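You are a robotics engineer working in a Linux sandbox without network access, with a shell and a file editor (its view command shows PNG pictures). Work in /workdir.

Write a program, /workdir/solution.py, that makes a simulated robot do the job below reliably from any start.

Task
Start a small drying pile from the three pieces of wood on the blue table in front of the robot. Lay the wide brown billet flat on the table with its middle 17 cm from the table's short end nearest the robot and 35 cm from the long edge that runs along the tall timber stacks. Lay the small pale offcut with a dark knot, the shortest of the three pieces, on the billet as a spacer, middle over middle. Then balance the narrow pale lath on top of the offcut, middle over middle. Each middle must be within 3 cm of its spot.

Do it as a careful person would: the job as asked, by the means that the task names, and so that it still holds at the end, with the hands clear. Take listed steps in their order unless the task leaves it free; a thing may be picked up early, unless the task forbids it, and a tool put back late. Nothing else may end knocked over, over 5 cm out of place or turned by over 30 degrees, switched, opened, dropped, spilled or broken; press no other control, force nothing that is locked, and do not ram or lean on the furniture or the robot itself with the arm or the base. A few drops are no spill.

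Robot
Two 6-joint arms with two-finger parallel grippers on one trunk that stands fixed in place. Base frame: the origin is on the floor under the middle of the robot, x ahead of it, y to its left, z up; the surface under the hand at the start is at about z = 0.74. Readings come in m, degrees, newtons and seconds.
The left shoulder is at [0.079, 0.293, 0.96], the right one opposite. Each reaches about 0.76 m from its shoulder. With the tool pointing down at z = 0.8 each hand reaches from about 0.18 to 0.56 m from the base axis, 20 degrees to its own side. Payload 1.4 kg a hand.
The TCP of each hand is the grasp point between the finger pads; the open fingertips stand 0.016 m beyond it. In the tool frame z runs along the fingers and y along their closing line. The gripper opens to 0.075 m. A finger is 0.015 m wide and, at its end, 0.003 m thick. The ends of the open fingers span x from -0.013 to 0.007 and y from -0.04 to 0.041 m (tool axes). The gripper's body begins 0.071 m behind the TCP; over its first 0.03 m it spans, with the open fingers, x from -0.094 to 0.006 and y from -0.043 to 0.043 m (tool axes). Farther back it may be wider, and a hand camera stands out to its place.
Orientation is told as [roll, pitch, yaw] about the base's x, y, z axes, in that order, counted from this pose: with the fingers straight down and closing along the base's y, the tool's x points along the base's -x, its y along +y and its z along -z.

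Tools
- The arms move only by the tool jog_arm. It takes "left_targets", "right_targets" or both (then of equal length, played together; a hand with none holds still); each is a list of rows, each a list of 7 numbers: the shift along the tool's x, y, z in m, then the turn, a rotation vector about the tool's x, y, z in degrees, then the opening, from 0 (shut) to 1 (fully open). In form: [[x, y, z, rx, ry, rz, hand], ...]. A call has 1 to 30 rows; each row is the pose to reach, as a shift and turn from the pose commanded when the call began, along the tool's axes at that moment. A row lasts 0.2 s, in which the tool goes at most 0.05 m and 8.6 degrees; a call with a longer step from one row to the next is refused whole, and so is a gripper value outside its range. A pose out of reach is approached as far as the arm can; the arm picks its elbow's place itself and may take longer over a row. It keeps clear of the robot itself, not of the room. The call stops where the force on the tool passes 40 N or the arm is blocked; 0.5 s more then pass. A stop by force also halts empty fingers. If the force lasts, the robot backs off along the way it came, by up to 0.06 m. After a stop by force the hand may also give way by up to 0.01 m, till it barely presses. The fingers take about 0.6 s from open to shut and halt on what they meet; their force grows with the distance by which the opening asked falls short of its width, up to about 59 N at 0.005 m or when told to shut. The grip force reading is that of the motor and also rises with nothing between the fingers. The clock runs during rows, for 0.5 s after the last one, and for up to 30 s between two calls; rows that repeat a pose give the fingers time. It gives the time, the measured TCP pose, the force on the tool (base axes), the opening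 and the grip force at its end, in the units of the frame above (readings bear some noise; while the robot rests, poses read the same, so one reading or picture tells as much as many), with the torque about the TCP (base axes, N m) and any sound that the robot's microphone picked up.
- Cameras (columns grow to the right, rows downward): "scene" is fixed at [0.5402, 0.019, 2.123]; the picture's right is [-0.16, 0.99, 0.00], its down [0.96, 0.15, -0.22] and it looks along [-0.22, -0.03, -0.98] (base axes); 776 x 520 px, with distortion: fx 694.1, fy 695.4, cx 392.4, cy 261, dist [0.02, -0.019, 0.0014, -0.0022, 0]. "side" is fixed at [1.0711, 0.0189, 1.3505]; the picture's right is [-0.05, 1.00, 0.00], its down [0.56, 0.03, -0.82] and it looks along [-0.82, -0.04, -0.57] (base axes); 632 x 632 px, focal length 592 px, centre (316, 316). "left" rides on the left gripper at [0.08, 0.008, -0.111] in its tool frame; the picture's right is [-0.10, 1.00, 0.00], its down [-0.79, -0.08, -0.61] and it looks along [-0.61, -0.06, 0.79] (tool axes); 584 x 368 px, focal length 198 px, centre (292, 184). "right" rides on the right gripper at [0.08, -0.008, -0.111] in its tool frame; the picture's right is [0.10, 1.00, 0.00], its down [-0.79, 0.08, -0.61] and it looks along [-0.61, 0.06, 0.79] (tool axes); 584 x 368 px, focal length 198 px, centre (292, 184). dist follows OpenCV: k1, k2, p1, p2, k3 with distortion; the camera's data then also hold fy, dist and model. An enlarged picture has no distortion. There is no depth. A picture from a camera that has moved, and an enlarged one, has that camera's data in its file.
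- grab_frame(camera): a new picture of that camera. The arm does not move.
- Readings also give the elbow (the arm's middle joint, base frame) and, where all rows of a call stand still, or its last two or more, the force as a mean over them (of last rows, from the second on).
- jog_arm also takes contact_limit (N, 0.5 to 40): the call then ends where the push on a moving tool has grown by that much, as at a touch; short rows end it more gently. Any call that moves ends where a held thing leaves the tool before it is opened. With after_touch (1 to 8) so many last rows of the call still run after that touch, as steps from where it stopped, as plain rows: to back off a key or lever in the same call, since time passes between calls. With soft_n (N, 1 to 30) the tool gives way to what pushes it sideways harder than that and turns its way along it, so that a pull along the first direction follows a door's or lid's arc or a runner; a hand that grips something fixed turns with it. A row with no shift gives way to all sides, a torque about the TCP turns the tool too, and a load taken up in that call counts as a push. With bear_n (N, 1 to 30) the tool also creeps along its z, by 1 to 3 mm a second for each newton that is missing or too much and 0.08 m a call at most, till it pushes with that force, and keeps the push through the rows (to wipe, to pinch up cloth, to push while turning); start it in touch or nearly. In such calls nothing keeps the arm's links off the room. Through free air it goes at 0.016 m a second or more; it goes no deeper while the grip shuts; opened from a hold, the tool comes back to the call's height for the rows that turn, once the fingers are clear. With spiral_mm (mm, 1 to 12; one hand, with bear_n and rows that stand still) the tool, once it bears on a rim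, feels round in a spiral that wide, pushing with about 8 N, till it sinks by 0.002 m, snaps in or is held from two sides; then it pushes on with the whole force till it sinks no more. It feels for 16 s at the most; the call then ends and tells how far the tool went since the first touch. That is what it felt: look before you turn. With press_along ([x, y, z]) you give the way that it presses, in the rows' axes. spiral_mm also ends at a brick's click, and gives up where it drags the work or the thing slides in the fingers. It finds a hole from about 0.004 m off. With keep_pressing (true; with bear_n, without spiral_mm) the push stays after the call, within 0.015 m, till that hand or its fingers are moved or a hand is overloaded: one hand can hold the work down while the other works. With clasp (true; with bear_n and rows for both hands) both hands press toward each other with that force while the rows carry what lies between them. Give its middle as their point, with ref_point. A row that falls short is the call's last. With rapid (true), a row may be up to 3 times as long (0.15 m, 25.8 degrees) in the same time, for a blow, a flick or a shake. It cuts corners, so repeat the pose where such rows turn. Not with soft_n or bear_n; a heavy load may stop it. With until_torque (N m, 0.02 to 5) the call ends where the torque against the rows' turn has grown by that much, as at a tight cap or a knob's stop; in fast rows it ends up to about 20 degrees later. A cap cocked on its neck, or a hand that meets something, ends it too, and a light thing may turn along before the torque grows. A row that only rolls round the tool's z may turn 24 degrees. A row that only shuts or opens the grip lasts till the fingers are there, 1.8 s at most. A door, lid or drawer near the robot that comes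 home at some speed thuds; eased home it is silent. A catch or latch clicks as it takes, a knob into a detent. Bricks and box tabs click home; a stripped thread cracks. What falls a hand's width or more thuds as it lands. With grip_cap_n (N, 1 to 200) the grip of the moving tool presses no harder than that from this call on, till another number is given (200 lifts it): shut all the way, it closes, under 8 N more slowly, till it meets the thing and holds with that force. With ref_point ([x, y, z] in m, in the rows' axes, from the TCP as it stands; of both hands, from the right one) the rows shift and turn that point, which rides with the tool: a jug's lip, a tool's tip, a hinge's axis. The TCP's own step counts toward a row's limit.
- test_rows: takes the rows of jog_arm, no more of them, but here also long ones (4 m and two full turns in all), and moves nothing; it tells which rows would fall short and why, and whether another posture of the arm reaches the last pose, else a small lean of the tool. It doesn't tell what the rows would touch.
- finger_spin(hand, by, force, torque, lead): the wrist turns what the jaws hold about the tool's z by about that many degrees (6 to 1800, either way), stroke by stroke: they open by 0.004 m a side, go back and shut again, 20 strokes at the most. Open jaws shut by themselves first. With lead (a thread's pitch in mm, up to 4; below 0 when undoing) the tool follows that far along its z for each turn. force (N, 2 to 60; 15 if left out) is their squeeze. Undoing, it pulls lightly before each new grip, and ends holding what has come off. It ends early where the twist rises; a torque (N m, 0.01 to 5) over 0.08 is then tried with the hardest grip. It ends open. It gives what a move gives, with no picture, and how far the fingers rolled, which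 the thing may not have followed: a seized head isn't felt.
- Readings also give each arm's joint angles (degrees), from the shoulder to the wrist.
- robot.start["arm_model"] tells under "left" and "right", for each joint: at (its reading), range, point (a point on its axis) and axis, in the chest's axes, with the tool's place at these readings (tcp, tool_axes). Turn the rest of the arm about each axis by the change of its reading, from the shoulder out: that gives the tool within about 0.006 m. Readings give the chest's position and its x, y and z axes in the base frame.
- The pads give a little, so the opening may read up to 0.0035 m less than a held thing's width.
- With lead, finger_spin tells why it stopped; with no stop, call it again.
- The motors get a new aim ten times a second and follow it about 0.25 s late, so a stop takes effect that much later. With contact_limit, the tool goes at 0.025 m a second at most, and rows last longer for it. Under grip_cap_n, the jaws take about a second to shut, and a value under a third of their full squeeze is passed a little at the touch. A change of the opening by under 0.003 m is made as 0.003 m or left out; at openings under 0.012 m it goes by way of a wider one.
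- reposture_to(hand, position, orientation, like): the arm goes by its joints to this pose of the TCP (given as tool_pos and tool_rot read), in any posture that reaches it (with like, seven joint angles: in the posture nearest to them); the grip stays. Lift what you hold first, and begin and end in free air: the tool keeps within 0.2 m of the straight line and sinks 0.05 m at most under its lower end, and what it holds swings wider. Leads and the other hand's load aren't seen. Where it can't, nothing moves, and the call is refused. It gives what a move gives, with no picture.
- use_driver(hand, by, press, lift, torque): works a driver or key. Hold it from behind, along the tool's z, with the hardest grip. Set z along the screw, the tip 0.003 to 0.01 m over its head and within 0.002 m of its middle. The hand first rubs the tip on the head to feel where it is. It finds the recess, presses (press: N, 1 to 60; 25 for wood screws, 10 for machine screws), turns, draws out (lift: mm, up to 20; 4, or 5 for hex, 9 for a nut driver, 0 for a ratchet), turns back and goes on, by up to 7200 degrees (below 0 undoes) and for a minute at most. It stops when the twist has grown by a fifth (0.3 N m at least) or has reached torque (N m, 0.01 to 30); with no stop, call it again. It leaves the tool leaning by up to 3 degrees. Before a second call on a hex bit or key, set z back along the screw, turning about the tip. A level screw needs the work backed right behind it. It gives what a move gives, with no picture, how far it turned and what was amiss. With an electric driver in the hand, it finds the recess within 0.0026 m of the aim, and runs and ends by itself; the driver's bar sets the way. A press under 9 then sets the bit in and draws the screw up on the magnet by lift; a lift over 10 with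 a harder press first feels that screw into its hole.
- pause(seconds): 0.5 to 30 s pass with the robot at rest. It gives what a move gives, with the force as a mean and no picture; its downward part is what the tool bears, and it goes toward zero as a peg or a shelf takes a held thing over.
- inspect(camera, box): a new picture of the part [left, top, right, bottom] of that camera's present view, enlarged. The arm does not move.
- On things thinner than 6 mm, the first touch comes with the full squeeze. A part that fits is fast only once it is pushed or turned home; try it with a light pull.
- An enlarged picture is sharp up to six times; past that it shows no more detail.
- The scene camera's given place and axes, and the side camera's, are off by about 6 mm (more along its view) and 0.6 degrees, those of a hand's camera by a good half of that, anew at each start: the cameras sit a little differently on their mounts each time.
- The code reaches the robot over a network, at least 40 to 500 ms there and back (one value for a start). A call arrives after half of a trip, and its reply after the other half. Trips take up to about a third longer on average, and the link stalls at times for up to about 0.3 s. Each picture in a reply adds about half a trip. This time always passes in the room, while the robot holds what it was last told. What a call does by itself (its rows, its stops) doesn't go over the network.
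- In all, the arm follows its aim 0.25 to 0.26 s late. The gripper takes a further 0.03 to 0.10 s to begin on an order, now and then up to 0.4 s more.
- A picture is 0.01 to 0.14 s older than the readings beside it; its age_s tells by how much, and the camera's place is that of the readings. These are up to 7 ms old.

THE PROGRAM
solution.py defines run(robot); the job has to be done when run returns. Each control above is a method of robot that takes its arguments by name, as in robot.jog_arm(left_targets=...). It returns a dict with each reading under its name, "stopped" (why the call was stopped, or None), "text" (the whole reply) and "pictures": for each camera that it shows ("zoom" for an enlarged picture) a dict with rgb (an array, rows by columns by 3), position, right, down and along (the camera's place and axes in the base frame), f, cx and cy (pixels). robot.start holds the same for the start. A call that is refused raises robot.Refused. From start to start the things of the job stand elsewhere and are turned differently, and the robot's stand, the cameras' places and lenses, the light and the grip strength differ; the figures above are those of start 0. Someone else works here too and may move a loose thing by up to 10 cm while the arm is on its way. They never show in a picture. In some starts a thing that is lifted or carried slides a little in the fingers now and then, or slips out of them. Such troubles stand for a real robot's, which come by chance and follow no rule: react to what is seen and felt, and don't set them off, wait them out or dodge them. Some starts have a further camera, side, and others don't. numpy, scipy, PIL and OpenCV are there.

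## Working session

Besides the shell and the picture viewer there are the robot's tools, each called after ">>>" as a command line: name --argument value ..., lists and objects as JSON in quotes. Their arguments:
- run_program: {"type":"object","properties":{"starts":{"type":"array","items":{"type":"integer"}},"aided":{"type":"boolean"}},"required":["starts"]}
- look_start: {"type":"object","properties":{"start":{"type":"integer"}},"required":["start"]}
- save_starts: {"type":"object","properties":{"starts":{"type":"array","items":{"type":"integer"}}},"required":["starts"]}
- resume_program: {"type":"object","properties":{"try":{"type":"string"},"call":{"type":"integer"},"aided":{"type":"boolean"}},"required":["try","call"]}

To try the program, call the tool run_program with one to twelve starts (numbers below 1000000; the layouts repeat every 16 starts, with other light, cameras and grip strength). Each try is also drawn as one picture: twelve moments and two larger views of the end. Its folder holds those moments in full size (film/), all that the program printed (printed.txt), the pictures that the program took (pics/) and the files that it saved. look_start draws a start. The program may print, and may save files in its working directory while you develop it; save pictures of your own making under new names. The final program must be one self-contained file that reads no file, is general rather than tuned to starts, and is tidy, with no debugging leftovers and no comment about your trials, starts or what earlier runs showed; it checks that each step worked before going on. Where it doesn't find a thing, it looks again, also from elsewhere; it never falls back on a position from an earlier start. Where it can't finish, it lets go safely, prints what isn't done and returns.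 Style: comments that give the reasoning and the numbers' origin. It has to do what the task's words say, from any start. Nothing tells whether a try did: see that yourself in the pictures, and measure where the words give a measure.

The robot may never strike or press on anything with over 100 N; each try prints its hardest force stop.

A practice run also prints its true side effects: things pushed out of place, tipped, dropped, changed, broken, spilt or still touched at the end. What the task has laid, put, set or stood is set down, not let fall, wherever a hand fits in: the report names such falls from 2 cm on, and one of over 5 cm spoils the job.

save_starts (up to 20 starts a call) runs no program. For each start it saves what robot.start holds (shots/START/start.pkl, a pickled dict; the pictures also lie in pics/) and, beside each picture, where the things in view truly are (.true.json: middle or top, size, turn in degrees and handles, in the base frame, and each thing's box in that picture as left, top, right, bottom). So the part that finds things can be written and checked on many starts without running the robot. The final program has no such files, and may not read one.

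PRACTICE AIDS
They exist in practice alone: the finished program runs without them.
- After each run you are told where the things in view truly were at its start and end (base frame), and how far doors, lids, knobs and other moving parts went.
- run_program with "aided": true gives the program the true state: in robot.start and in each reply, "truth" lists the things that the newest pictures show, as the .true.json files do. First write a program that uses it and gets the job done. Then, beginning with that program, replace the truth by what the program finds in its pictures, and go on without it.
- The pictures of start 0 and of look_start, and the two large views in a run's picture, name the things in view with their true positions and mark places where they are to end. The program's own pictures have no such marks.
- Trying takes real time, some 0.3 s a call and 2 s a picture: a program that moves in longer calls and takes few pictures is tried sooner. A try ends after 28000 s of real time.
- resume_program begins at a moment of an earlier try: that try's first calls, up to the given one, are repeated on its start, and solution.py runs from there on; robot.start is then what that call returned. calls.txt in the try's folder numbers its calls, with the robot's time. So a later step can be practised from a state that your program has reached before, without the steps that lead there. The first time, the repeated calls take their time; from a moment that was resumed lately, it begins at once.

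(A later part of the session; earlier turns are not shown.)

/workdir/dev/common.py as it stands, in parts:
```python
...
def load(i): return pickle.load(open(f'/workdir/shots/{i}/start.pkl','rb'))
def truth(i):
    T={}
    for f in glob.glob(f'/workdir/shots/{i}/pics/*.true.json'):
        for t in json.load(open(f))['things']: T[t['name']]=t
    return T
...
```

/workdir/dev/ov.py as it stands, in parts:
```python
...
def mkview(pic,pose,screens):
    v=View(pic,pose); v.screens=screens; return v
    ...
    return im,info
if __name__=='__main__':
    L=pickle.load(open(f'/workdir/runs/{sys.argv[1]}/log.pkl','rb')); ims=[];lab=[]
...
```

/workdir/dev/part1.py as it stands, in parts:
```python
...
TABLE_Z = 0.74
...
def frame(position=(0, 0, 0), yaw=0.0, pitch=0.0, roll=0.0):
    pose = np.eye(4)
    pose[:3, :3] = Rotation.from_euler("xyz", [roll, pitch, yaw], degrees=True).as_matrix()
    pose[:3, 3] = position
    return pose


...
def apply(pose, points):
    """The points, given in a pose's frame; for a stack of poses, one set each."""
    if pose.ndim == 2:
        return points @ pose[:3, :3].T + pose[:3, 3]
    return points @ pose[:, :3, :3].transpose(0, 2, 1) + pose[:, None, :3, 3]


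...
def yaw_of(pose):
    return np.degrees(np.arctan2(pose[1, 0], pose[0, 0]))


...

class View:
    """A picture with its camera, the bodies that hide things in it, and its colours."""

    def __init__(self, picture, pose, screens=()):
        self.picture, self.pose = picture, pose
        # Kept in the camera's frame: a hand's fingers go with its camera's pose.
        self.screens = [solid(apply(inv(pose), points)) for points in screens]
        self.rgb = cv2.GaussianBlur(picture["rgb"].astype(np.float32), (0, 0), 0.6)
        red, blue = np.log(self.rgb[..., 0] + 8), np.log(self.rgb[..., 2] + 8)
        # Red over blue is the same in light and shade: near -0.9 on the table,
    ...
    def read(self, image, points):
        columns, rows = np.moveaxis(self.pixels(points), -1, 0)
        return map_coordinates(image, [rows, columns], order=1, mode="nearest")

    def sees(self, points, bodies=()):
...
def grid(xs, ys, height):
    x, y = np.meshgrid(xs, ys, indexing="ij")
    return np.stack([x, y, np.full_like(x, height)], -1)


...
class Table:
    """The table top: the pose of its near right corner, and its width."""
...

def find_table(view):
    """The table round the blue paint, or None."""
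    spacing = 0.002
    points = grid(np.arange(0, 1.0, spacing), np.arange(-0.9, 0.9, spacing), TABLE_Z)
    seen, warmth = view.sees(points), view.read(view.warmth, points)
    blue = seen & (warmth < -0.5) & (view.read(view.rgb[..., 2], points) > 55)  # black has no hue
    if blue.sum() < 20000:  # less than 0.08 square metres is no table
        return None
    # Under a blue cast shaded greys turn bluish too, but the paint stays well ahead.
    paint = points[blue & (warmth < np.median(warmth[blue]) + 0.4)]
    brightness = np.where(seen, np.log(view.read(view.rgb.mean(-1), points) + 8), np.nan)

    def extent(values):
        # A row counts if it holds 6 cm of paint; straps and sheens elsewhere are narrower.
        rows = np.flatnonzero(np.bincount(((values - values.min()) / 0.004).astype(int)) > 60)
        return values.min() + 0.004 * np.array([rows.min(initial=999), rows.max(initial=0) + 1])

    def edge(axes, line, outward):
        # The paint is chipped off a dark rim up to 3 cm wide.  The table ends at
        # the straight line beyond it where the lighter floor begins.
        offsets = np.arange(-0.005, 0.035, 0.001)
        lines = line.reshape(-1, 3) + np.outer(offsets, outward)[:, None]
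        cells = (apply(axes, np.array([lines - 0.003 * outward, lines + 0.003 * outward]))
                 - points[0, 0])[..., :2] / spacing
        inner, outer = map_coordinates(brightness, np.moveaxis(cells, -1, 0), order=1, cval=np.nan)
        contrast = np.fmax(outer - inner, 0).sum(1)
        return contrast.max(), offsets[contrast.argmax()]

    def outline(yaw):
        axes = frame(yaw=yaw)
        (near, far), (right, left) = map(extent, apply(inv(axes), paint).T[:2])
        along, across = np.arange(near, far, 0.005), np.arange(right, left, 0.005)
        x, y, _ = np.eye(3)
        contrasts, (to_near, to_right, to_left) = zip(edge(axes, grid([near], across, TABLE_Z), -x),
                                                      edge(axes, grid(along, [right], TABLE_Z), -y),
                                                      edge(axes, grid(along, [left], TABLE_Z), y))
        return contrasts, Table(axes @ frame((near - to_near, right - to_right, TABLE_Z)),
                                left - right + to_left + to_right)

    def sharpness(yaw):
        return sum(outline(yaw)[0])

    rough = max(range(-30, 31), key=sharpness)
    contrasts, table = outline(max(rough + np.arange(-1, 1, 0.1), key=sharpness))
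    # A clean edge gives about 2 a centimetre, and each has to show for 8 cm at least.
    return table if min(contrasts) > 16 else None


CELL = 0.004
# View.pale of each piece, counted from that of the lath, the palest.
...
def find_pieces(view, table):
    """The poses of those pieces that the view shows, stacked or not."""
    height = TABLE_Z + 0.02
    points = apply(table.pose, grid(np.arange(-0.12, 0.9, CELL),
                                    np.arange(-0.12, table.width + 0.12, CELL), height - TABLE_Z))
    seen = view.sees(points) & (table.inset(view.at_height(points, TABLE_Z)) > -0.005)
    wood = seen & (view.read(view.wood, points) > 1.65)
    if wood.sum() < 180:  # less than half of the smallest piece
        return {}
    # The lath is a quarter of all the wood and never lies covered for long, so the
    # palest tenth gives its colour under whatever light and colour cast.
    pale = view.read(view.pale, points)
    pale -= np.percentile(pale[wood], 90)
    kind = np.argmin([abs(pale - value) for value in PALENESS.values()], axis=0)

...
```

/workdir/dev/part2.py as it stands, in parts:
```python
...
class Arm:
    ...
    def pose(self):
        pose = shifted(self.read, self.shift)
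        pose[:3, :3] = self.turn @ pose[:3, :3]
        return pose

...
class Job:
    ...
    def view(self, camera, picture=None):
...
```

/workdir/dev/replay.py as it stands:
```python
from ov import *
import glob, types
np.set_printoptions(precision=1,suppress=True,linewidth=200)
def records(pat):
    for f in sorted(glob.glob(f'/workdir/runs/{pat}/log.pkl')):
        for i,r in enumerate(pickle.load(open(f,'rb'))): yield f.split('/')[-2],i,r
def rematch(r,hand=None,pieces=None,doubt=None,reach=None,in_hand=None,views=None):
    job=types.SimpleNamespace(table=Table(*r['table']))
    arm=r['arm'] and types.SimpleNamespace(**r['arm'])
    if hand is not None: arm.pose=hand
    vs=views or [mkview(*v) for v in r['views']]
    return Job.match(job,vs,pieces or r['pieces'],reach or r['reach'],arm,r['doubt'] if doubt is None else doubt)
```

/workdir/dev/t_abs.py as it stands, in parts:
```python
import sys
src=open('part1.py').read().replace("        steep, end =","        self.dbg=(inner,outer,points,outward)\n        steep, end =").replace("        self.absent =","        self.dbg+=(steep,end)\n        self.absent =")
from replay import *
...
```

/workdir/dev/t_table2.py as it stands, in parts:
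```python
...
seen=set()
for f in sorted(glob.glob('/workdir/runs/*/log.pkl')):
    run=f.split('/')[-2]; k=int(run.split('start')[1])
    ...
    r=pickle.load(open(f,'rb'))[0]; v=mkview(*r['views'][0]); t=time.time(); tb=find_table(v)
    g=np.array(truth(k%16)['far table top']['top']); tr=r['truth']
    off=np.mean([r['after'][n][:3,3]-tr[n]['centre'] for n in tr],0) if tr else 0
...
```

```bash
cd /workdir/dev && python3 - <<'EOF'
s=open('part1.py').read()
a=s.index('def find_table(view):'); b=s.index('CELL = 0.004')
s=s[:a]+'''def find_table(view):
    """The table round the blue paint, or None."""
    spacing = 0.002
    points = grid(np.arange(0, 1.0, spacing), np.arange(-0.9, 0.9, spacing), TABLE_Z)
    seen, warmth = view.sees(points), view.read(view.warmth, points)
    blue = seen & (warmth < -0.5) & (view.read(view.rgb[..., 2], points) > 55)  # black has no hue
    if blue.sum() < 20000:  # less than 0.08 square metres is no table
        return None
    # Under a blue cast shaded greys turn bluish too, but the paint stays well ahead.
    blue &= warmth < np.median(warmth[blue]) + 0.4
    middle = np.median(points[blue], axis=0)
    # Wood may be lying on the paint or not, so it does not count either way.
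    maps = np.dstack([np.where(seen & (view.read(view.wood, points) < WOOD), blue, np.nan),
                      np.where(seen, np.log(view.read(view.rgb.mean(-1), points) + 8), np.nan)])
    maps = maps.astype(np.float32)
    strips = grid(np.arange(0, 0.6, 0.001), np.arange(-0.45, 0.45, 0.005), 0)

    def edge(heading):
        """Contrast and distance of the edge that lies that way from the middle."""
        cells = ((apply(frame(middle, heading), strips) - points[0, 0]) / spacing).astype(np.float32)
        sample = cv2.remap(maps, cells[..., 1], cells[..., 0], cv2.INTER_LINEAR, borderValue=(np.nan,) * 2)
        paint, brightness = np.moveaxis(sample[:, np.nansum(sample[..., 0], 0) > 30], -1, 0)
        # The paint is chipped off a dark rim.  Within 15 mm of where it has dwindled to
        # a tenth, the table ends at the straight line where the lighter floor begins.
        rim = np.argmax(np.nansum(paint, 1) < 0.1 * np.isfinite(paint).sum(1))
        contrast = np.fmax(brightness[rim + 6:] - brightness[rim:-6], 0)[:13].sum(1)
        return (contrast.max(), 0.001 * (rim + 3 + contrast.argmax())) if rim and contrast.size else (0, 0)

    def edges(yaw):
        return np.transpose([edge(yaw + turn) for turn in (180, -90, 90)])

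    def sharpness(yaw):
        return edges(yaw)[0].sum()

    rough = max(range(-30, 31), key=sharpness)
    yaw = max(rough + np.arange(-1, 1, 0.1), key=sharpness)
    contrasts, (near, right, left) = edges(yaw)
    if contrasts.min() < 10:  # a clean edge gives about 2 a centimetre
        return None
    return Table(frame(middle, yaw) @ frame((-near, -right, 0)), left + right)


'''+s[b:]
s=s.replace('''    wood = seen & (view.read(view.wood, points) > 1.65)''','''    wood = seen & (view.read(view.wood, points) > WOOD)''')
s=s.replace('''class View:
''','''WOOD = 1.65  # View.wood above this is wood


class View:
''')
open('part1.py','w').write(s)
EOF
cat > t_table3.py <<'EOF'
import sys,time
from replay import *
base=open('part1.py').read().replace("        contrast = np.fmax(b","        RIM[round(heading,3)]=rim\n        contrast = np.fmax(b").replace("    if contrasts.min() < 10:","    global DBG; DBG=(contrasts,np.array([near,right,left])*1000-[RIM[round(yaw+t,3)] for t in (180,-90,90)])\n    if 0:")
G={'RIM':{}}; exec(base,G)
def show(run,k,v,off):
    g=np.array(truth(k%16)['far table top']['top']); t=time.time()
    tb=G['find_table'](v); s=(tb.pose@frame((.17,.35,0)))[:3,3]
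    print(run,'%.1fs %.1f %.3f %s c%s o%s'%(time.time()-t,yaw_of(tb.pose),tb.width,((s-g-off)[:2]*1000).round().astype(int),G['DBG'][0].round().astype(int),G['DBG'][1].round().astype(int)))
if __name__=='__main__':
  seen=set()
  for f in sorted(glob.glob('/workdir/runs/*/log.pkl')):
    run=f.split('/')[-2]; k=int(run.split('start')[1])
    if k in seen or int(run[:3])<int(sys.argv[1]): continue
    seen.add(k); r=pickle.load(open(f,'rb'))[0]; tr=r['truth']
    show(run,k,mkview(*r['views'][0]),np.mean([r['after'][n][:3,3]-tr[n]['centre'] for n in tr],0) if tr else 0)
EOF
python3 t_table3.py 9
```

```text
009_start0 8.7s -0.0 0.682 [0 6] c[51 62 36] o[ 9 10 10]
009_start3 7.2s -0.0 0.680 [2 8] c[50 54 82] o[7 9 6]
009_start8 6.5s -0.0 0.682 [1 5] c[123  74  89] o[7 8 5]
009_start9 6.7s -0.0 0.684 [3 6] c[ 67  93 116] o[7 9 5]
010_start1 3.9s 0.9 0.684 [2 5] c[204  58  54] o[ 9  7 10]
010_start10 6.8s 0.8 0.688 [0 3] c[25 76 72] o[ 9 11  8]
010_start13 5.8s -0.0 0.686 [0 3] c[94 49 86] o[6 7 9]
010_start15 3.4s -0.3 0.686 [-1  4] c[56 62 45] o[9 8 5]
010_start6 5.3s -0.0 0.682 [4 6] c[146  71 103] o[5 9 6]
011_start11 4.6s 0.6 0.687 [0 3] c[166 113  79] o[9 7 6]
011_start12 4.4s 0.3 0.677 [2 8] c[147  54 101] o[10  9  5]
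011_start14 7.6s -0.0 0.684 [2 6] c[58 62 80] o[7 8 7]
011_start2 5.1s -0.4 0.688 [1 3] c[140  57  63] o[7 9 7]
011_start26 5.7s -0.0 0.682 [3 5] c[39 70 23] o[ 9 10  5]
011_start31 4.3s -0.0 0.680 [4 7] c[69 54 56] o[ 9 10  8]
011_start4 5.6s -0.0 0.682 [3 5] c[82 57 64] o[ 5 10  7]
011_start5 3.8s 0.6 0.687 [1 4] c[99 72 36] o[ 7 11  8]
012_start48 4.3s -0.5 0.684 [2 4] c[60 52 45] o[7 9 8]
012_start49 5.1s -0.2 0.678 [3 9] c[198  61 108] o[9 9 7]
012_start50 5.7s -0.0 0.684 [0 5] c[131  66 101] o[8 8 7]
012_start51 6.2s 0.2 0.671 [ 6 13] c[47 52 57] o[9 9 6]
012_start52 4.4s -0.0 0.678 [2 8] c[91 59 49] o[ 6 10  5]
012_start53 5.2s 0.8 0.686 [0 5] c[83 73 24] o[7 8 6]
012_start54 7.4s -0.5 0.686 [0 4] c[144  64  98] o[ 9 11  7]
012_start55 6.1s -0.3 0.690 [0 2] c[121  60  50] o[8 9 8]
012_start56 6.5s -0.0 0.686 [2 4] c[114  78  78] o[5 9 7]
012_start57 2.8s -0.5 0.678 [0 8] c[84 66 55] o[10 11  8]
012_start58 3.9s -0.0 0.684 [1 4] c[38 67 28] o[8 9 4]
012_start59 5.6s -1.1 0.677 [2 9] c[59 66 41] o[10  6  7]
013_start24 7.6s 0.2 0.672 [6 8] c[105  64  79] o[7 9 5]
013_start35 5.8s -0.4 0.685 [1 4] c[48 51 61] o[9 8 5]
013_start41 6.3s -0.0 0.684 [2 5] c[77 61 59] o[9 5 6]
014_start1000 6.6s -0.0 0.680 [3 5] c[84 62 89] o[7 9 5]
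014_start10009 5.7s -0.1 0.681 [3 6] c[75 70 94] o[10 12  8]
014_start11010 5.6s 0.7 0.688 [0 3] c[115  65  89] o[7 8 8]
014_start12011 3.8s 0.5 0.677 [1 7] c[89 72 26] o[10  8  6]
014_start2001 5.2s 0.3 0.684 [4 5] c[150  38  83] o[8 7 5]
014_start3002 5.8s -0.0 0.682 [2 7] c[39 74 31] o[8 9 6]
014_start4003 6.3s 0.2 0.684 [3 5] c[38 69 62] o[ 9 11  6]
014_start5004 5.2s 0.3 0.684 [2 4] c[135  38  96] o[9 8 6]
014_start6005 5.4s 0.2 0.686 [0 3] c[82 73 52] o[ 7 11  8]
014_start7006 6.5s 0.7 0.681 [2 7] c[68 86 88] o[7 7 6]
014_start8007 4.8s -0.7 0.681 [1 5] c[151  69  29] o[ 7 10  7]
014_start9008 5.0s 0.3 0.680 [1 8] c[52 67 38] o[9 8 9]
```

```bash
cd /workdir/dev; wc -l part1.py part2.py tail.py; cat build.sh; cat part1.py
```

```text
  552 part1.py
  683 part2.py
   52 tail.py
 1287 total
#!/bin/sh
cd /workdir/dev
if [ "$1" = final ]; then cat part1.py part2.py > ../solution.py; else cat part1.py part2.py tail.py > ../solution.py; fi
python3 -m py_compile ../solution.py && wc -l ../solution.py
"""Start a drying pile: billet on the table, offcut across it, lath on top.

The program goes round one loop: park the arms, survey the table from above,
and do the first step of the job that does not hold yet.  A piece that was
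moved, slipped or came to lie badly is thus simply taken up again.

All poses are 4 x 4 matrices in the base frame as the scene camera sees it.
A piece's x runs along its length and its z up through its thickness.
"""
import itertools
from collections import Counter, namedtuple

import cv2
import numpy as np
from numpy.linalg import inv, norm
from scipy.ndimage import correlate1d, map_coordinates
from scipy.optimize import linprog
from scipy.signal import fftconvolve
from scipy.spatial import ConvexHull
from scipy.spatial.transform import Rotation

# ------------------------------------------------------------------ the job

# From the bottom of the pile up: length, mean width and thickness.
SIZES = {"billet": np.array([0.440, 0.065, 0.018]),
         "offcut": np.array([0.130, 0.048, 0.023]),
         "lath": np.array([0.344, 0.040, 0.022])}
TABLE_Z = 0.74
FROM_NEAR_END, FROM_STACK_EDGE = 0.17, 0.35
# Half of the 3 cm allowed: the rest covers the error of measuring, and the lath
# needs its middle well within the 2.3 cm half-width of the offcut under it.
TOLERANCE = 0.015

# ---------------------------------------------------------------- the robot

DOWN = np.diag([-1.0, 1.0, -1.0, 1.0])  # the tool at roll = pitch = yaw = 0
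FULL_OPENING = 0.075
# The plate that carries the arms overhangs the table's near end.
PLATE_MIDDLE, PLATE_SIZE = np.array([0.02, 0, 0.825]), np.array([0.28, 0.88, 0.05])
# Tool frame, y counted outward from a finger's pad.  The finger is a wedge from
# its 3 mm tip back to the slide; the outline is what the hand camera sees of it.
FINGER = np.array([[0.007, 0, 0.016], [-0.008, 0, 0.016], [0.007, 0.003, 0.016],
                   [-0.008, 0.003, 0.016], [0.007, 0, -0.071], [-0.08, 0, -0.071],
                   [0.007, 0.028, -0.06], [-0.08, 0.028, -0.071]])
FINGER_OUTLINE = np.array([[-0.021, 0, -0.0055], [-0.006, 0, 0.0125], [0.005, 0, 0.0125],
                           [0.005, 0.003, 0.0125], [0.005, 0.009, -0.0155]])
HAND_BODY = np.array(list(itertools.product((-0.094, 0.007), (-0.06, 0, 0.06), (-0.068, -0.11))))
CAMERA_BODY = np.array(list(itertools.product((0.06, 0.1), (-0.025, 0.025), (-0.093, -0.13))))


class Setback(Exception):
    """A step did not go as planned; the table has to be surveyed again."""


# ----------------------------------------------------------------- geometry

CORNERS = np.array(list(itertools.product((-1.0, 1.0), repeat=3)))
OUTLINE = np.array([[1.0, 1, 0], [-1, 1, 0], [-1, -1, 0], [1, -1, 0]])


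def frame(position=(0, 0, 0), yaw=0.0, pitch=0.0, roll=0.0):
    pose = np.eye(4)
    pose[:3, :3] = Rotation.from_euler("xyz", [roll, pitch, yaw], degrees=True).as_matrix()
    pose[:3, 3] = position
    return pose


def step(change):
    """The pose given by a shift and a rotation vector (radians)."""
    pose = np.eye(4)
    pose[:3, :3] = cv2.Rodrigues(np.asarray(change[3:], float))[0]
    pose[:3, 3] = change[:3]
    return pose


def change_from(start, end):
    """Shift and rotation vector (radians) from start to end, in start's axes."""
    relative = inv(start) @ end
    return np.r_[relative[:3, 3], Rotation.from_matrix(relative[:3, :3]).as_rotvec()]


def between(start, end, share):
    return start @ step(share * change_from(start, end))


def shifted(pose, shift):
    moved = pose.copy()
    moved[..., :3, 3] += shift
    return moved


def raised(pose, height):
    return shifted(pose, (0, 0, height))


def apply(pose, points):
    """The points, given in a pose's frame; for a stack of poses, one set each."""
    if pose.ndim == 2:
        return points @ pose[:3, :3].T + pose[:3, 3]
    return points @ pose[:, :3, :3].transpose(0, 2, 1) + pose[:, None, :3, 3]


def unit(vectors):
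    return vectors / norm(vectors, axis=-1, keepdims=True)


def yaw_of(pose):
    return np.degrees(np.arctan2(pose[1, 0], pose[0, 0]))


def apart(a, b):
    """Distance between two poses as seen from above."""
    return norm(a[:2, 3] - b[:2, 3])


def is_level(pose):
    return pose[2, 2] > np.cos(np.radians(1.0))


def lying(name, place, yaw, on=TABLE_Z):
    """The pose of a piece that lies flat on a surface of the given height."""
    return frame((place[0], place[1], on + SIZES[name][2] / 2), yaw)


def corners(name, pose):
    return apply(pose, CORNERS * SIZES[name] / 2)


def top_of(name, pose):
    return corners(name, pose)[:, 2].max()


def footprint(name, pose, grow=0.0):
    return apply(pose, OUTLINE * (SIZES[name] / 2 + grow))[:, :2]


def gap(a, b):
    """The widest lane between two footprints; below zero where they overlap."""
    axes = unit(np.array([a[1] - a[0], a[2] - a[1], b[1] - b[0], b[2] - b[1]])).T
    a, b = a @ axes, b @ axes
    return np.maximum(a.min(0) - b.max(0), b.min(0) - a.max(0)).max()


def overlap(a, b):
    """The corners of the area that two footprints share."""
    area, shared = cv2.intersectConvexConvex(a.astype(np.float32), b.astype(np.float32))
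    return shared.reshape(-1, 2).astype(float) if area > 0 else np.empty((0, 2))


def solid(points):
    """The faces of the convex body round the points, for use with blocks()."""
    return np.unique(ConvexHull(points).equations.round(6), axis=0)


def blocks(body, eye, points):
    """For each point, whether the convex body lies between it and the eye."""
    slope = (points - eye) @ body[:, :3].T
    slope[slope == 0] = 1e-12
    crossing = -(body[:, :3] @ eye + body[:, 3]) / slope
    enter = np.where(slope < 0, crossing, 0).max(-1, initial=0)
    leave = np.where(slope > 0, crossing, 1).min(-1, initial=1)
    return enter < leave


def fingers(shape, opening):
    """A finger's points for both fingers, at that opening."""
    return [(shape + (0, opening / 2, 0)) * (1, side, 1) for side in (1, -1)]


# ----------------------------------------------------------------- pictures

WOOD = 1.65  # View.wood above this is wood


class View:
    """A picture with its camera, the bodies that hide things in it, and its colours."""

    def __init__(self, picture, pose, screens=()):
        self.picture, self.pose = picture, pose
        # Kept in the camera's frame: a hand's fingers go with its camera's pose.
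        self.screens = [solid(apply(inv(pose), points)) for points in screens]
        self.rgb = cv2.GaussianBlur(picture["rgb"].astype(np.float32), (0, 0), 0.6)
        red, blue = np.log(self.rgb[..., 0] + 8), np.log(self.rgb[..., 2] + 8)
        # Red over blue is the same in light and shade: near -0.9 on the table,
        # 0 on the lath, 0.2 on the offcut and 0.45 on the billet.
        self.warmth = red - blue
        # Some brightness added parts wood (about 2) from the table's dark
        # chipped rim (1.2) as well as from its paint (0.6).
        self.wood = self.warmth + 0.35 * red
        self.pale = blue - 2 * self.warmth

    @property
    def eye(self):
        return self.pose[:3, 3]

    def pixels(self, points):
        """Columns and rows of the points; far outside for those not ahead."""
        local = apply(inv(self.pose), points)
        depth = np.maximum(local[..., 2], 1e-6)
        x, y = local[..., 0] / depth, local[..., 1] / depth
        # The lens polynomial folds back far outside the picture, so cap its radius.
        r2 = np.minimum(x * x + y * y, 1.0)
        k1, k2, p1, p2, k3 = self.picture.get("dist", np.zeros(5))
        gain = 1 + r2 * (k1 + r2 * (k2 + r2 * k3))
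        xc, yc = np.clip(x, -1, 1), np.clip(y, -1, 1)
        x, y = (x * gain + 2 * p1 * xc * yc + p2 * (r2 + 2 * xc * xc),
                y * gain + 2 * p2 * xc * yc + p1 * (r2 + 2 * yc * yc))
        lens = self.picture
        return np.stack([lens["f"] * x + lens["cx"] - 0.5,
                         lens.get("fy", lens["f"]) * y + lens["cy"] - 0.5], -1)

    def read(self, image, points):
        columns, rows = np.moveaxis(self.pixels(points), -1, 0)
        return map_coordinates(image, [rows, columns], order=1, mode="nearest")

    def sees(self, points, bodies=()):
        pixels = self.pixels(points)
        seen = ((pixels > 1) & (pixels < np.array(self.pale.shape[::-1]) - 2)).all(-1)
        for body in self.screens:
            seen[seen] = ~blocks(body, np.zeros(3), apply(inv(self.pose), points[seen]))
        for body in bodies:
            seen[seen] = ~blocks(body, self.eye, points[seen])
        return seen

    def at_height(self, points, height):
        """Where the lines of sight through the points meet that height."""
        rays = points - self.eye
        return self.eye + rays * (height - self.eye[2]) / np.minimum(rays[..., 2:], -1e-6)


def camera_pose(picture):
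    pose = np.eye(4)
    axes = np.transpose([picture["right"], picture["down"], picture["along"]])
    pose[:3, :3] = Rotation.from_matrix(axes).as_matrix()
    pose[:3, 3] = picture["position"]
    return pose


def grid(xs, ys, height):
    x, y = np.meshgrid(xs, ys, indexing="ij")
    return np.stack([x, y, np.full_like(x, height)], -1)


def find_mount(picture, mount, opening):
    """Correct a hand camera's place on its hand by where it sees the fingers.

    The given place is some 3 mm off, and the billet leaves the open jaws only
    5 mm a side.  The shift that puts the outline on the sharpest edges wins.
    """
    view = View(picture, mount)
    colour = np.log(view.rgb + 20)
    points, across = [], []
    for outline in fingers(FINGER_OUTLINE, opening):
        for a, b in zip(outline, outline[1:]):
            count = max(2, int(norm(b - a) / 0.0015))
            line = a + np.outer((np.arange(count) + 0.5) / count, b - a)
            points.append(line)
            across.append(0.0007 * unit(np.cross(line - view.eye, b - a)))
    points, across = np.vstack(points), np.vstack(across)
    best = np.zeros(3)
    for spacing, count in ((0.001, 8), (0.00025, 4)):
        shifts = best + spacing * np.array(list(itertools.product(range(-count, count + 1), repeat=3)))
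        moved = points - shifts[:, None]
        contrast = norm([view.read(channel, moved + across) - view.read(channel, moved - across)
                         for channel in np.moveaxis(colour, -1, 0)], axis=0)
        best = shifts[np.sqrt(contrast).sum(1).argmax()]
    return shifted(mount, best)


# ------------------------------------------------- finding table and pieces

class Table:
    """The table top: the pose of its near right corner, and its width."""

    def __init__(self, pose, width):
        self.pose, self.width = pose, width

    def inset(self, points):
        """How far inside the near end and the long edges the points lie."""
        local = (points[..., :2] - self.pose[:2, 3]) @ self.pose[:2, :2]
        return np.minimum(local[..., 0], np.minimum(local[..., 1], self.width - local[..., 1]))

    def stacks_on_left(self, views):
        """Whether more timber shows beyond the left long edge than beyond the right."""
        timber = []
        for beyond in (self.width + np.arange(0.1, 0.6, 0.02), -np.arange(0.1, 0.6, 0.02)):
            points = apply(self.pose, grid(np.arange(0, 1.5, 0.02), beyond, 0))
            timber.append(sum((view.sees(points) & (view.read(view.wood, points) > 1.9)).sum()
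                              for view in views))
        return timber[0] > timber[1]


def find_table(view):
    """The table round the blue paint, or None."""
    spacing = 0.002
    points = grid(np.arange(0, 1.0, spacing), np.arange(-0.9, 0.9, spacing), TABLE_Z)
    seen, warmth = view.sees(points), view.read(view.warmth, points)
    blue = seen & (warmth < -0.5) & (view.read(view.rgb[..., 2], points) > 55)  # black has no hue
    if blue.sum() < 20000:  # less than 0.08 square metres is no table
        return None
    # Under a blue cast shaded greys turn bluish too, but the paint stays well ahead.
    blue &= warmth < np.median(warmth[blue]) + 0.4
    middle = np.median(points[blue], axis=0)
    # Wood may be lying on the paint or not, so it does not count either way.
    maps = np.dstack([np.where(seen & (view.read(view.wood, points) < WOOD), blue, np.nan),
                      np.where(seen, np.log(view.read(view.rgb.mean(-1), points) + 8), np.nan)])
    maps = maps.astype(np.float32)
    strips = grid(np.arange(0, 0.6, 0.001), np.arange(-0.45, 0.45, 0.005), 0)

    def edge(heading):
        """Contrast and distance of the edge that lies that way from the middle."""
        cells = ((apply(frame(middle, heading), strips) - points[0, 0]) / spacing).astype(np.float32)
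        sample = cv2.remap(maps, cells[..., 1], cells[..., 0], cv2.INTER_LINEAR, borderValue=(np.nan,) * 2)
        paint, brightness = np.moveaxis(sample[:, np.nansum(sample[..., 0], 0) > 30], -1, 0)
        # The paint is chipped off a dark rim.  Within 15 mm of where it has dwindled to
        # a tenth, the table ends at the straight line where the lighter floor begins.
        rim = np.argmax(np.nansum(paint, 1) < 0.1 * np.isfinite(paint).sum(1))
        contrast = np.fmax(brightness[rim + 6:] - brightness[rim:-6], 0)[:13].sum(1)
        return (contrast.max(), 0.001 * (rim + 3 + contrast.argmax())) if rim and contrast.size else (0, 0)

    def edges(yaw):
        return np.transpose([edge(yaw + turn) for turn in (180, -90, 90)])

    def sharpness(yaw):
        return edges(yaw)[0].sum()

    rough = max(range(-30, 31), key=sharpness)
    yaw = max(rough + np.arange(-1, 1, 0.1), key=sharpness)
    contrasts, (near, right, left) = edges(yaw)
    if contrasts.min() < 10:  # a clean edge gives about 2 a centimetre
        return None
    return Table(frame(middle, yaw) @ frame((-near, -right, 0)), left + right)


CELL = 0.004
# View.pale of each piece, counted from that of the lath, the palest.
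PALENESS = {"billet": -1.45, "offcut": -0.5, "lath": 0.0}


def best_rectangle(name, inside, around):
    """Cell and yaw at which a piece's rectangle collects the most of both maps."""
    length, width = SIZES[name][:2] / 2
    reach = int(length / CELL) + 8
    x, y = np.mgrid[-reach:reach + 1, -reach:reach + 1] * CELL

    def match(yaw):
        cos, sin = np.cos(np.radians(yaw)), np.sin(np.radians(yaw))
        outside = np.maximum(abs(cos * x + sin * y) - length, abs(cos * y - sin * x) - width)
        body = np.clip(0.5 - outside / CELL, 0, 1)
        ring = np.clip(2 - abs(outside - 0.007) / CELL, 0, 1)
        score = sum(fftconvolve(image, (kernel / kernel.sum()).astype(np.float32), "same")
                    for image, kernel in ((inside, body), (around, ring)))
        return score.max(), np.unravel_index(score.argmax(), score.shape), yaw

    coarse = max(match(yaw) for yaw in range(0, 180, 5))[2]
    return max(match(coarse + turn) for turn in range(-3, 4))[1:]


def find_pieces(view, table):
    """The poses of those pieces that the view shows, stacked or not."""
    height = TABLE_Z + 0.02
    points = apply(table.pose, grid(np.arange(-0.12, 0.9, CELL),
                                    np.arange(-0.12, table.width + 0.12, CELL), height - TABLE_Z))
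    seen = view.sees(points) & (table.inset(view.at_height(points, TABLE_Z)) > -0.005)
    wood = seen & (view.read(view.wood, points) > WOOD)
    if wood.sum() < 180:  # less than half of the smallest piece
        return {}
    # The lath is a quarter of all the wood and never lies covered for long, so the
    # palest tenth gives its colour under whatever light and colour cast.
    pale = view.read(view.pale, points)
    pale -= np.percentile(pale[wood], 90)
    kind = np.argmin([abs(pale - value) for value in PALENESS.values()], axis=0)

    def covered(name, pose, grow):
        return (abs(apply(inv(pose), points))[..., :2] < SIZES[name][:2] / 2 + grow).all(-1)

    tops, claimed = {}, np.zeros_like(wood)
    for name in ("lath", "billet", "offcut"):
        own = wood & (kind == list(PALENESS).index(name))
        if name == "offcut":
            # Its colour lies between the others', so let it have all that they leave.
            own = wood & (own | ~claimed)
            if "lath" in tops:
                own &= ~covered("lath", tops["lath"], 0.003)
        # Other wood may be lying on this piece, whereas bare table rules it out.
        inside = np.select([own, wood, seen], [1.0, 0.4, -1.0]).astype(np.float32)
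        cell, yaw = best_rectangle(name, inside, -own.astype(np.float32))
        top = frame(points[cell], yaw_of(table.pose) + yaw)
        area = covered(name, top, 0)
        if own[area].mean() > 0.25 and (seen & ~wood)[area].mean() < 0.25:
            tops[name] = top
            claimed |= covered(name, top, 0.01)

    # Where two rectangles overlap, the piece whose colour shows lies on top.
    over = dict.fromkeys(tops, 0)
    for a, b in itertools.combinations(tops, 2):
        shared = covered(a, tops[a], -0.004) & covered(b, tops[b], -0.004) & wood
        if shared.any():
            colour = np.median(pale[shared])
            over[min((a, b), key=lambda name: abs(colour - PALENESS[name]))] += 1
    poses = {}
    for name in sorted(tops, key=lambda name: (over[name], list(SIZES).index(name))):
        place, yaw = tops[name][:3, 3], yaw_of(tops[name])
        below = dict(poses) if over[name] else {}
        for _ in range(2):  # a piece that lies higher is seen farther from the camera's foot
            poses[name] = resting(name, place, yaw, below)
            place = view.at_height(place, poses[name][2, 3] + SIZES[name][2] / 2)
    return poses


def resting(name, place, yaw, below):
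    """How a piece comes to lie at that place on the table and the pieces below it.

    Its underside is the plane that is lowest under its middle and yet passes over
    every point that could bear it.  That makes it lie flat where its middle is
    borne, and lean where it is not.
    """
    flat = lying(name, place, yaw)
    outline = footprint(name, flat)
    bearing = [np.c_[outline, np.full(4, TABLE_Z)]]
    for other, pose in below.items():
        shared = overlap(outline, footprint(other, pose, -0.002))
        top = apply(pose, np.array([0, 0, SIZES[other][2] / 2]))
        bearing.append(np.c_[shared, top[2] - (shared - top[:2]) @ pose[:2, 2] / pose[2, 2]])
    x, y, z = apply(inv(frame((place[0], place[1], 0), yaw)), np.vstack(bearing)).T
    height, along, across = linprog([1, 0, 0], A_ub=-np.c_[np.ones_like(x), x, y], b_ub=-z,
                                    bounds=(None, None)).x
    return lying(name, place, yaw, height) @ frame(pitch=-np.degrees(np.arctan(along)),
                                                   roll=np.degrees(np.arctan(across)))


# -------------------------------------------------- fitting boxes to edges

def silhouette(name, pose, eye):
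    """Points every 6 mm along a piece's silhouette, with their edges' directions.

    Both are in the piece's frame.  An edge belongs to the silhouette if just
    one of its two faces is turned to the eye.
    """
    half, eye = SIZES[name] / 2, apply(inv(pose), eye)
    points, directions = [np.empty((0, 3))], [np.empty((0, 3))]
    for axis, (i, j) in enumerate(((1, 2), (0, 2), (0, 1))):
        for si, sj in itertools.product((-1, 1), repeat=2):
            if (si * eye[i] > half[i]) != (sj * eye[j] > half[j]):
                count = int(2 * half[axis] / 0.006)
                line = np.zeros((count, 3))
                line[:, axis] = (2 * (np.arange(count) + 0.5) / count - 1) * half[axis]
                line[:, i], line[:, j] = si * half[i], sj * half[j]
                points.append(line)
                directions.append(np.tile(np.eye(3)[axis], (count, 1)))
    return np.vstack(points), np.vstack(directions)


class Edges:
    """Where a piece's outline shows in a view, within reach of where it is expected.

    Each edge that is found gives a plane through the camera, in which the
    piece's point has to lie.
    """

    def __init__(self, view, name, poses, table, reach):
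        pose = poses[name]
        others = {other: solid(corners(other, poses[other])) for other in poses if other != name}
        local, directions = silhouette(name, pose, view.eye)
        points, tangents = apply(pose, local), directions @ pose[:3, :3].T
        outward = unit(np.cross(points - view.eye, tangents))
        outward *= np.sign(np.sum(outward * (points - pose[:3, 3]), 1))[:, None]
        # The floor is too like the lath in colour, so use only edges against the table.
        behind = view.at_height(points + 0.004 * outward, TABLE_Z)
        usable = (table.inset(behind) > 0.003) & view.sees(points, others.values())
        usable &= view.sees(points + 0.005 * outward, others.values())
        local, directions, points, tangents, outward, behind = (
            array[usable] for array in (local, directions, points, tangents, outward, behind))
        pixel = 1e-3 / norm(view.pixels(points + 1e-3 * outward) - view.pixels(points), axis=1)

        def profiles(offsets):
            """Points across the outline, how much like wood they are, and the colour
            that tells the piece from what lies behind it.  Both fall by 1 at an edge."""
            across = points[:, None] + offsets[..., None] * outward[:, None]
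            wood = np.clip(view.read(view.wood, across), 0.9, 1.9)
            colour = wood.copy()
            for other, body in others.items():
                backed = blocks(body, view.eye, behind)
                colour[backed] = view.read(view.pale, across[backed]) / (PALENESS[name] - PALENESS[other])
            return across, wood, colour

        # Search in half pixels for a fall that has wood on its inner side.
        half = int(min(2 * reach / pixel.min(initial=1.0), 120)) + 8
        offsets = np.outer(pixel / 2, np.arange(-half, half + 1))
        across, wood, colour = profiles(offsets)
        fall = correlate1d(colour, np.array([1, 1, 1, 1, 0, -1, -1, -1, -1]) / 4, mode="nearest")
        is_wood = np.roll(wood, 4, axis=1) > 1.55
        within = abs(offsets) <= reach + pixel[:, None]
        score = np.where(is_wood & within, np.minimum(fall, 1.5) - 0.2 * abs(offsets) / reach, 0)
        pick = (np.arange(len(points)), score.argmax(1))
        found = across[pick]
        sharp = (score[pick] > 0.3) & view.sees(found + 3 * pixel[:, None] * outward)
        self.local = local[sharp]
        self.normals = unit(np.cross(found - view.eye, tangents))[sharp] @ view.pose[:3, :3]
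        # Sawn edges wander by a millimetre, and pictures are good to half a pixel.
        self.noise = np.hypot(0.001, pixel[sharp] / 2)

        # The piece is absent if the colour is the same 6 mm inside and outside most of
        # its sides or ends.  These count apart, or a shift along the length would pass
        # unseen.  Seen at under 45 degrees the paint may glare, which proves nothing.
        _, wood, colour = profiles(np.array([[-0.006, 0.006]]))
        differs = np.minimum(np.diff(wood), np.diff(colour))[:, 0] < -0.35
        steep, end = unit(view.eye - points)[:, 2] > 0.7, directions[:, 0] == 0
        self.absent = any(part.sum() >= least and differs[part].mean() < 0.35
                          for part, least in ((steep & ~end, 15), (steep & end, 6)))

    def misses(self, camera, pose):
        return np.sum(self.normals * apply(inv(camera) @ pose, self.local), 1)


def fit(views, table, model, spread, reach):
    """Adjust a model until the pieces' outlines lie on their edges in all views.

    model(x) gives the cameras' poses and the pieces' poses; spread tells how far
    from zero each number of x is likely to be.  Returns x and, for each view, the
    pieces whose outline should show but does not.
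    """
    x = np.zeros(len(spread))
    while True:
        cameras, poses = model(x * spread)
        for view, camera in zip(views, cameras):
            view.pose = camera
        edges = {(index, name): Edges(view, name, poses, table, reach)
                 for index, view in enumerate(views) for name in poses}
        noise = np.concatenate([edge.noise for edge in edges.values()])

        def misses(x):
            cameras, poses = model(x * spread)
            return np.concatenate([edge.misses(cameras[index], poses[name])
                                   for (index, name), edge in edges.items()])

        miss = misses(x)
        slopes = np.transpose([misses(x + 0.01 * axis) - miss for axis in np.eye(len(x))]) / 0.01
        change = np.zeros_like(x)
        for _ in range(6):
            # Far misses are other edges and count less.  Neighbouring points share
            # their errors, so about eight of them make one measurement.
            scale = np.hypot(noise, reach / 2.5)
            weight = 1 / (8 * noise ** 2) / (1 + ((miss + slopes @ change) / scale) ** 2) ** 2
            normal = slopes.T @ (weight[:, None] * slopes) + np.eye(len(x))
            change = -np.linalg.solve(normal, slopes.T @ (weight * miss) + x)
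        x += change
        if reach <= 0.004:
            break
        reach = max(0.004, 0.6 * reach)

    return x * spread, [{name for name in poses if edges[index, name].absent} for index in range(len(views))]
```

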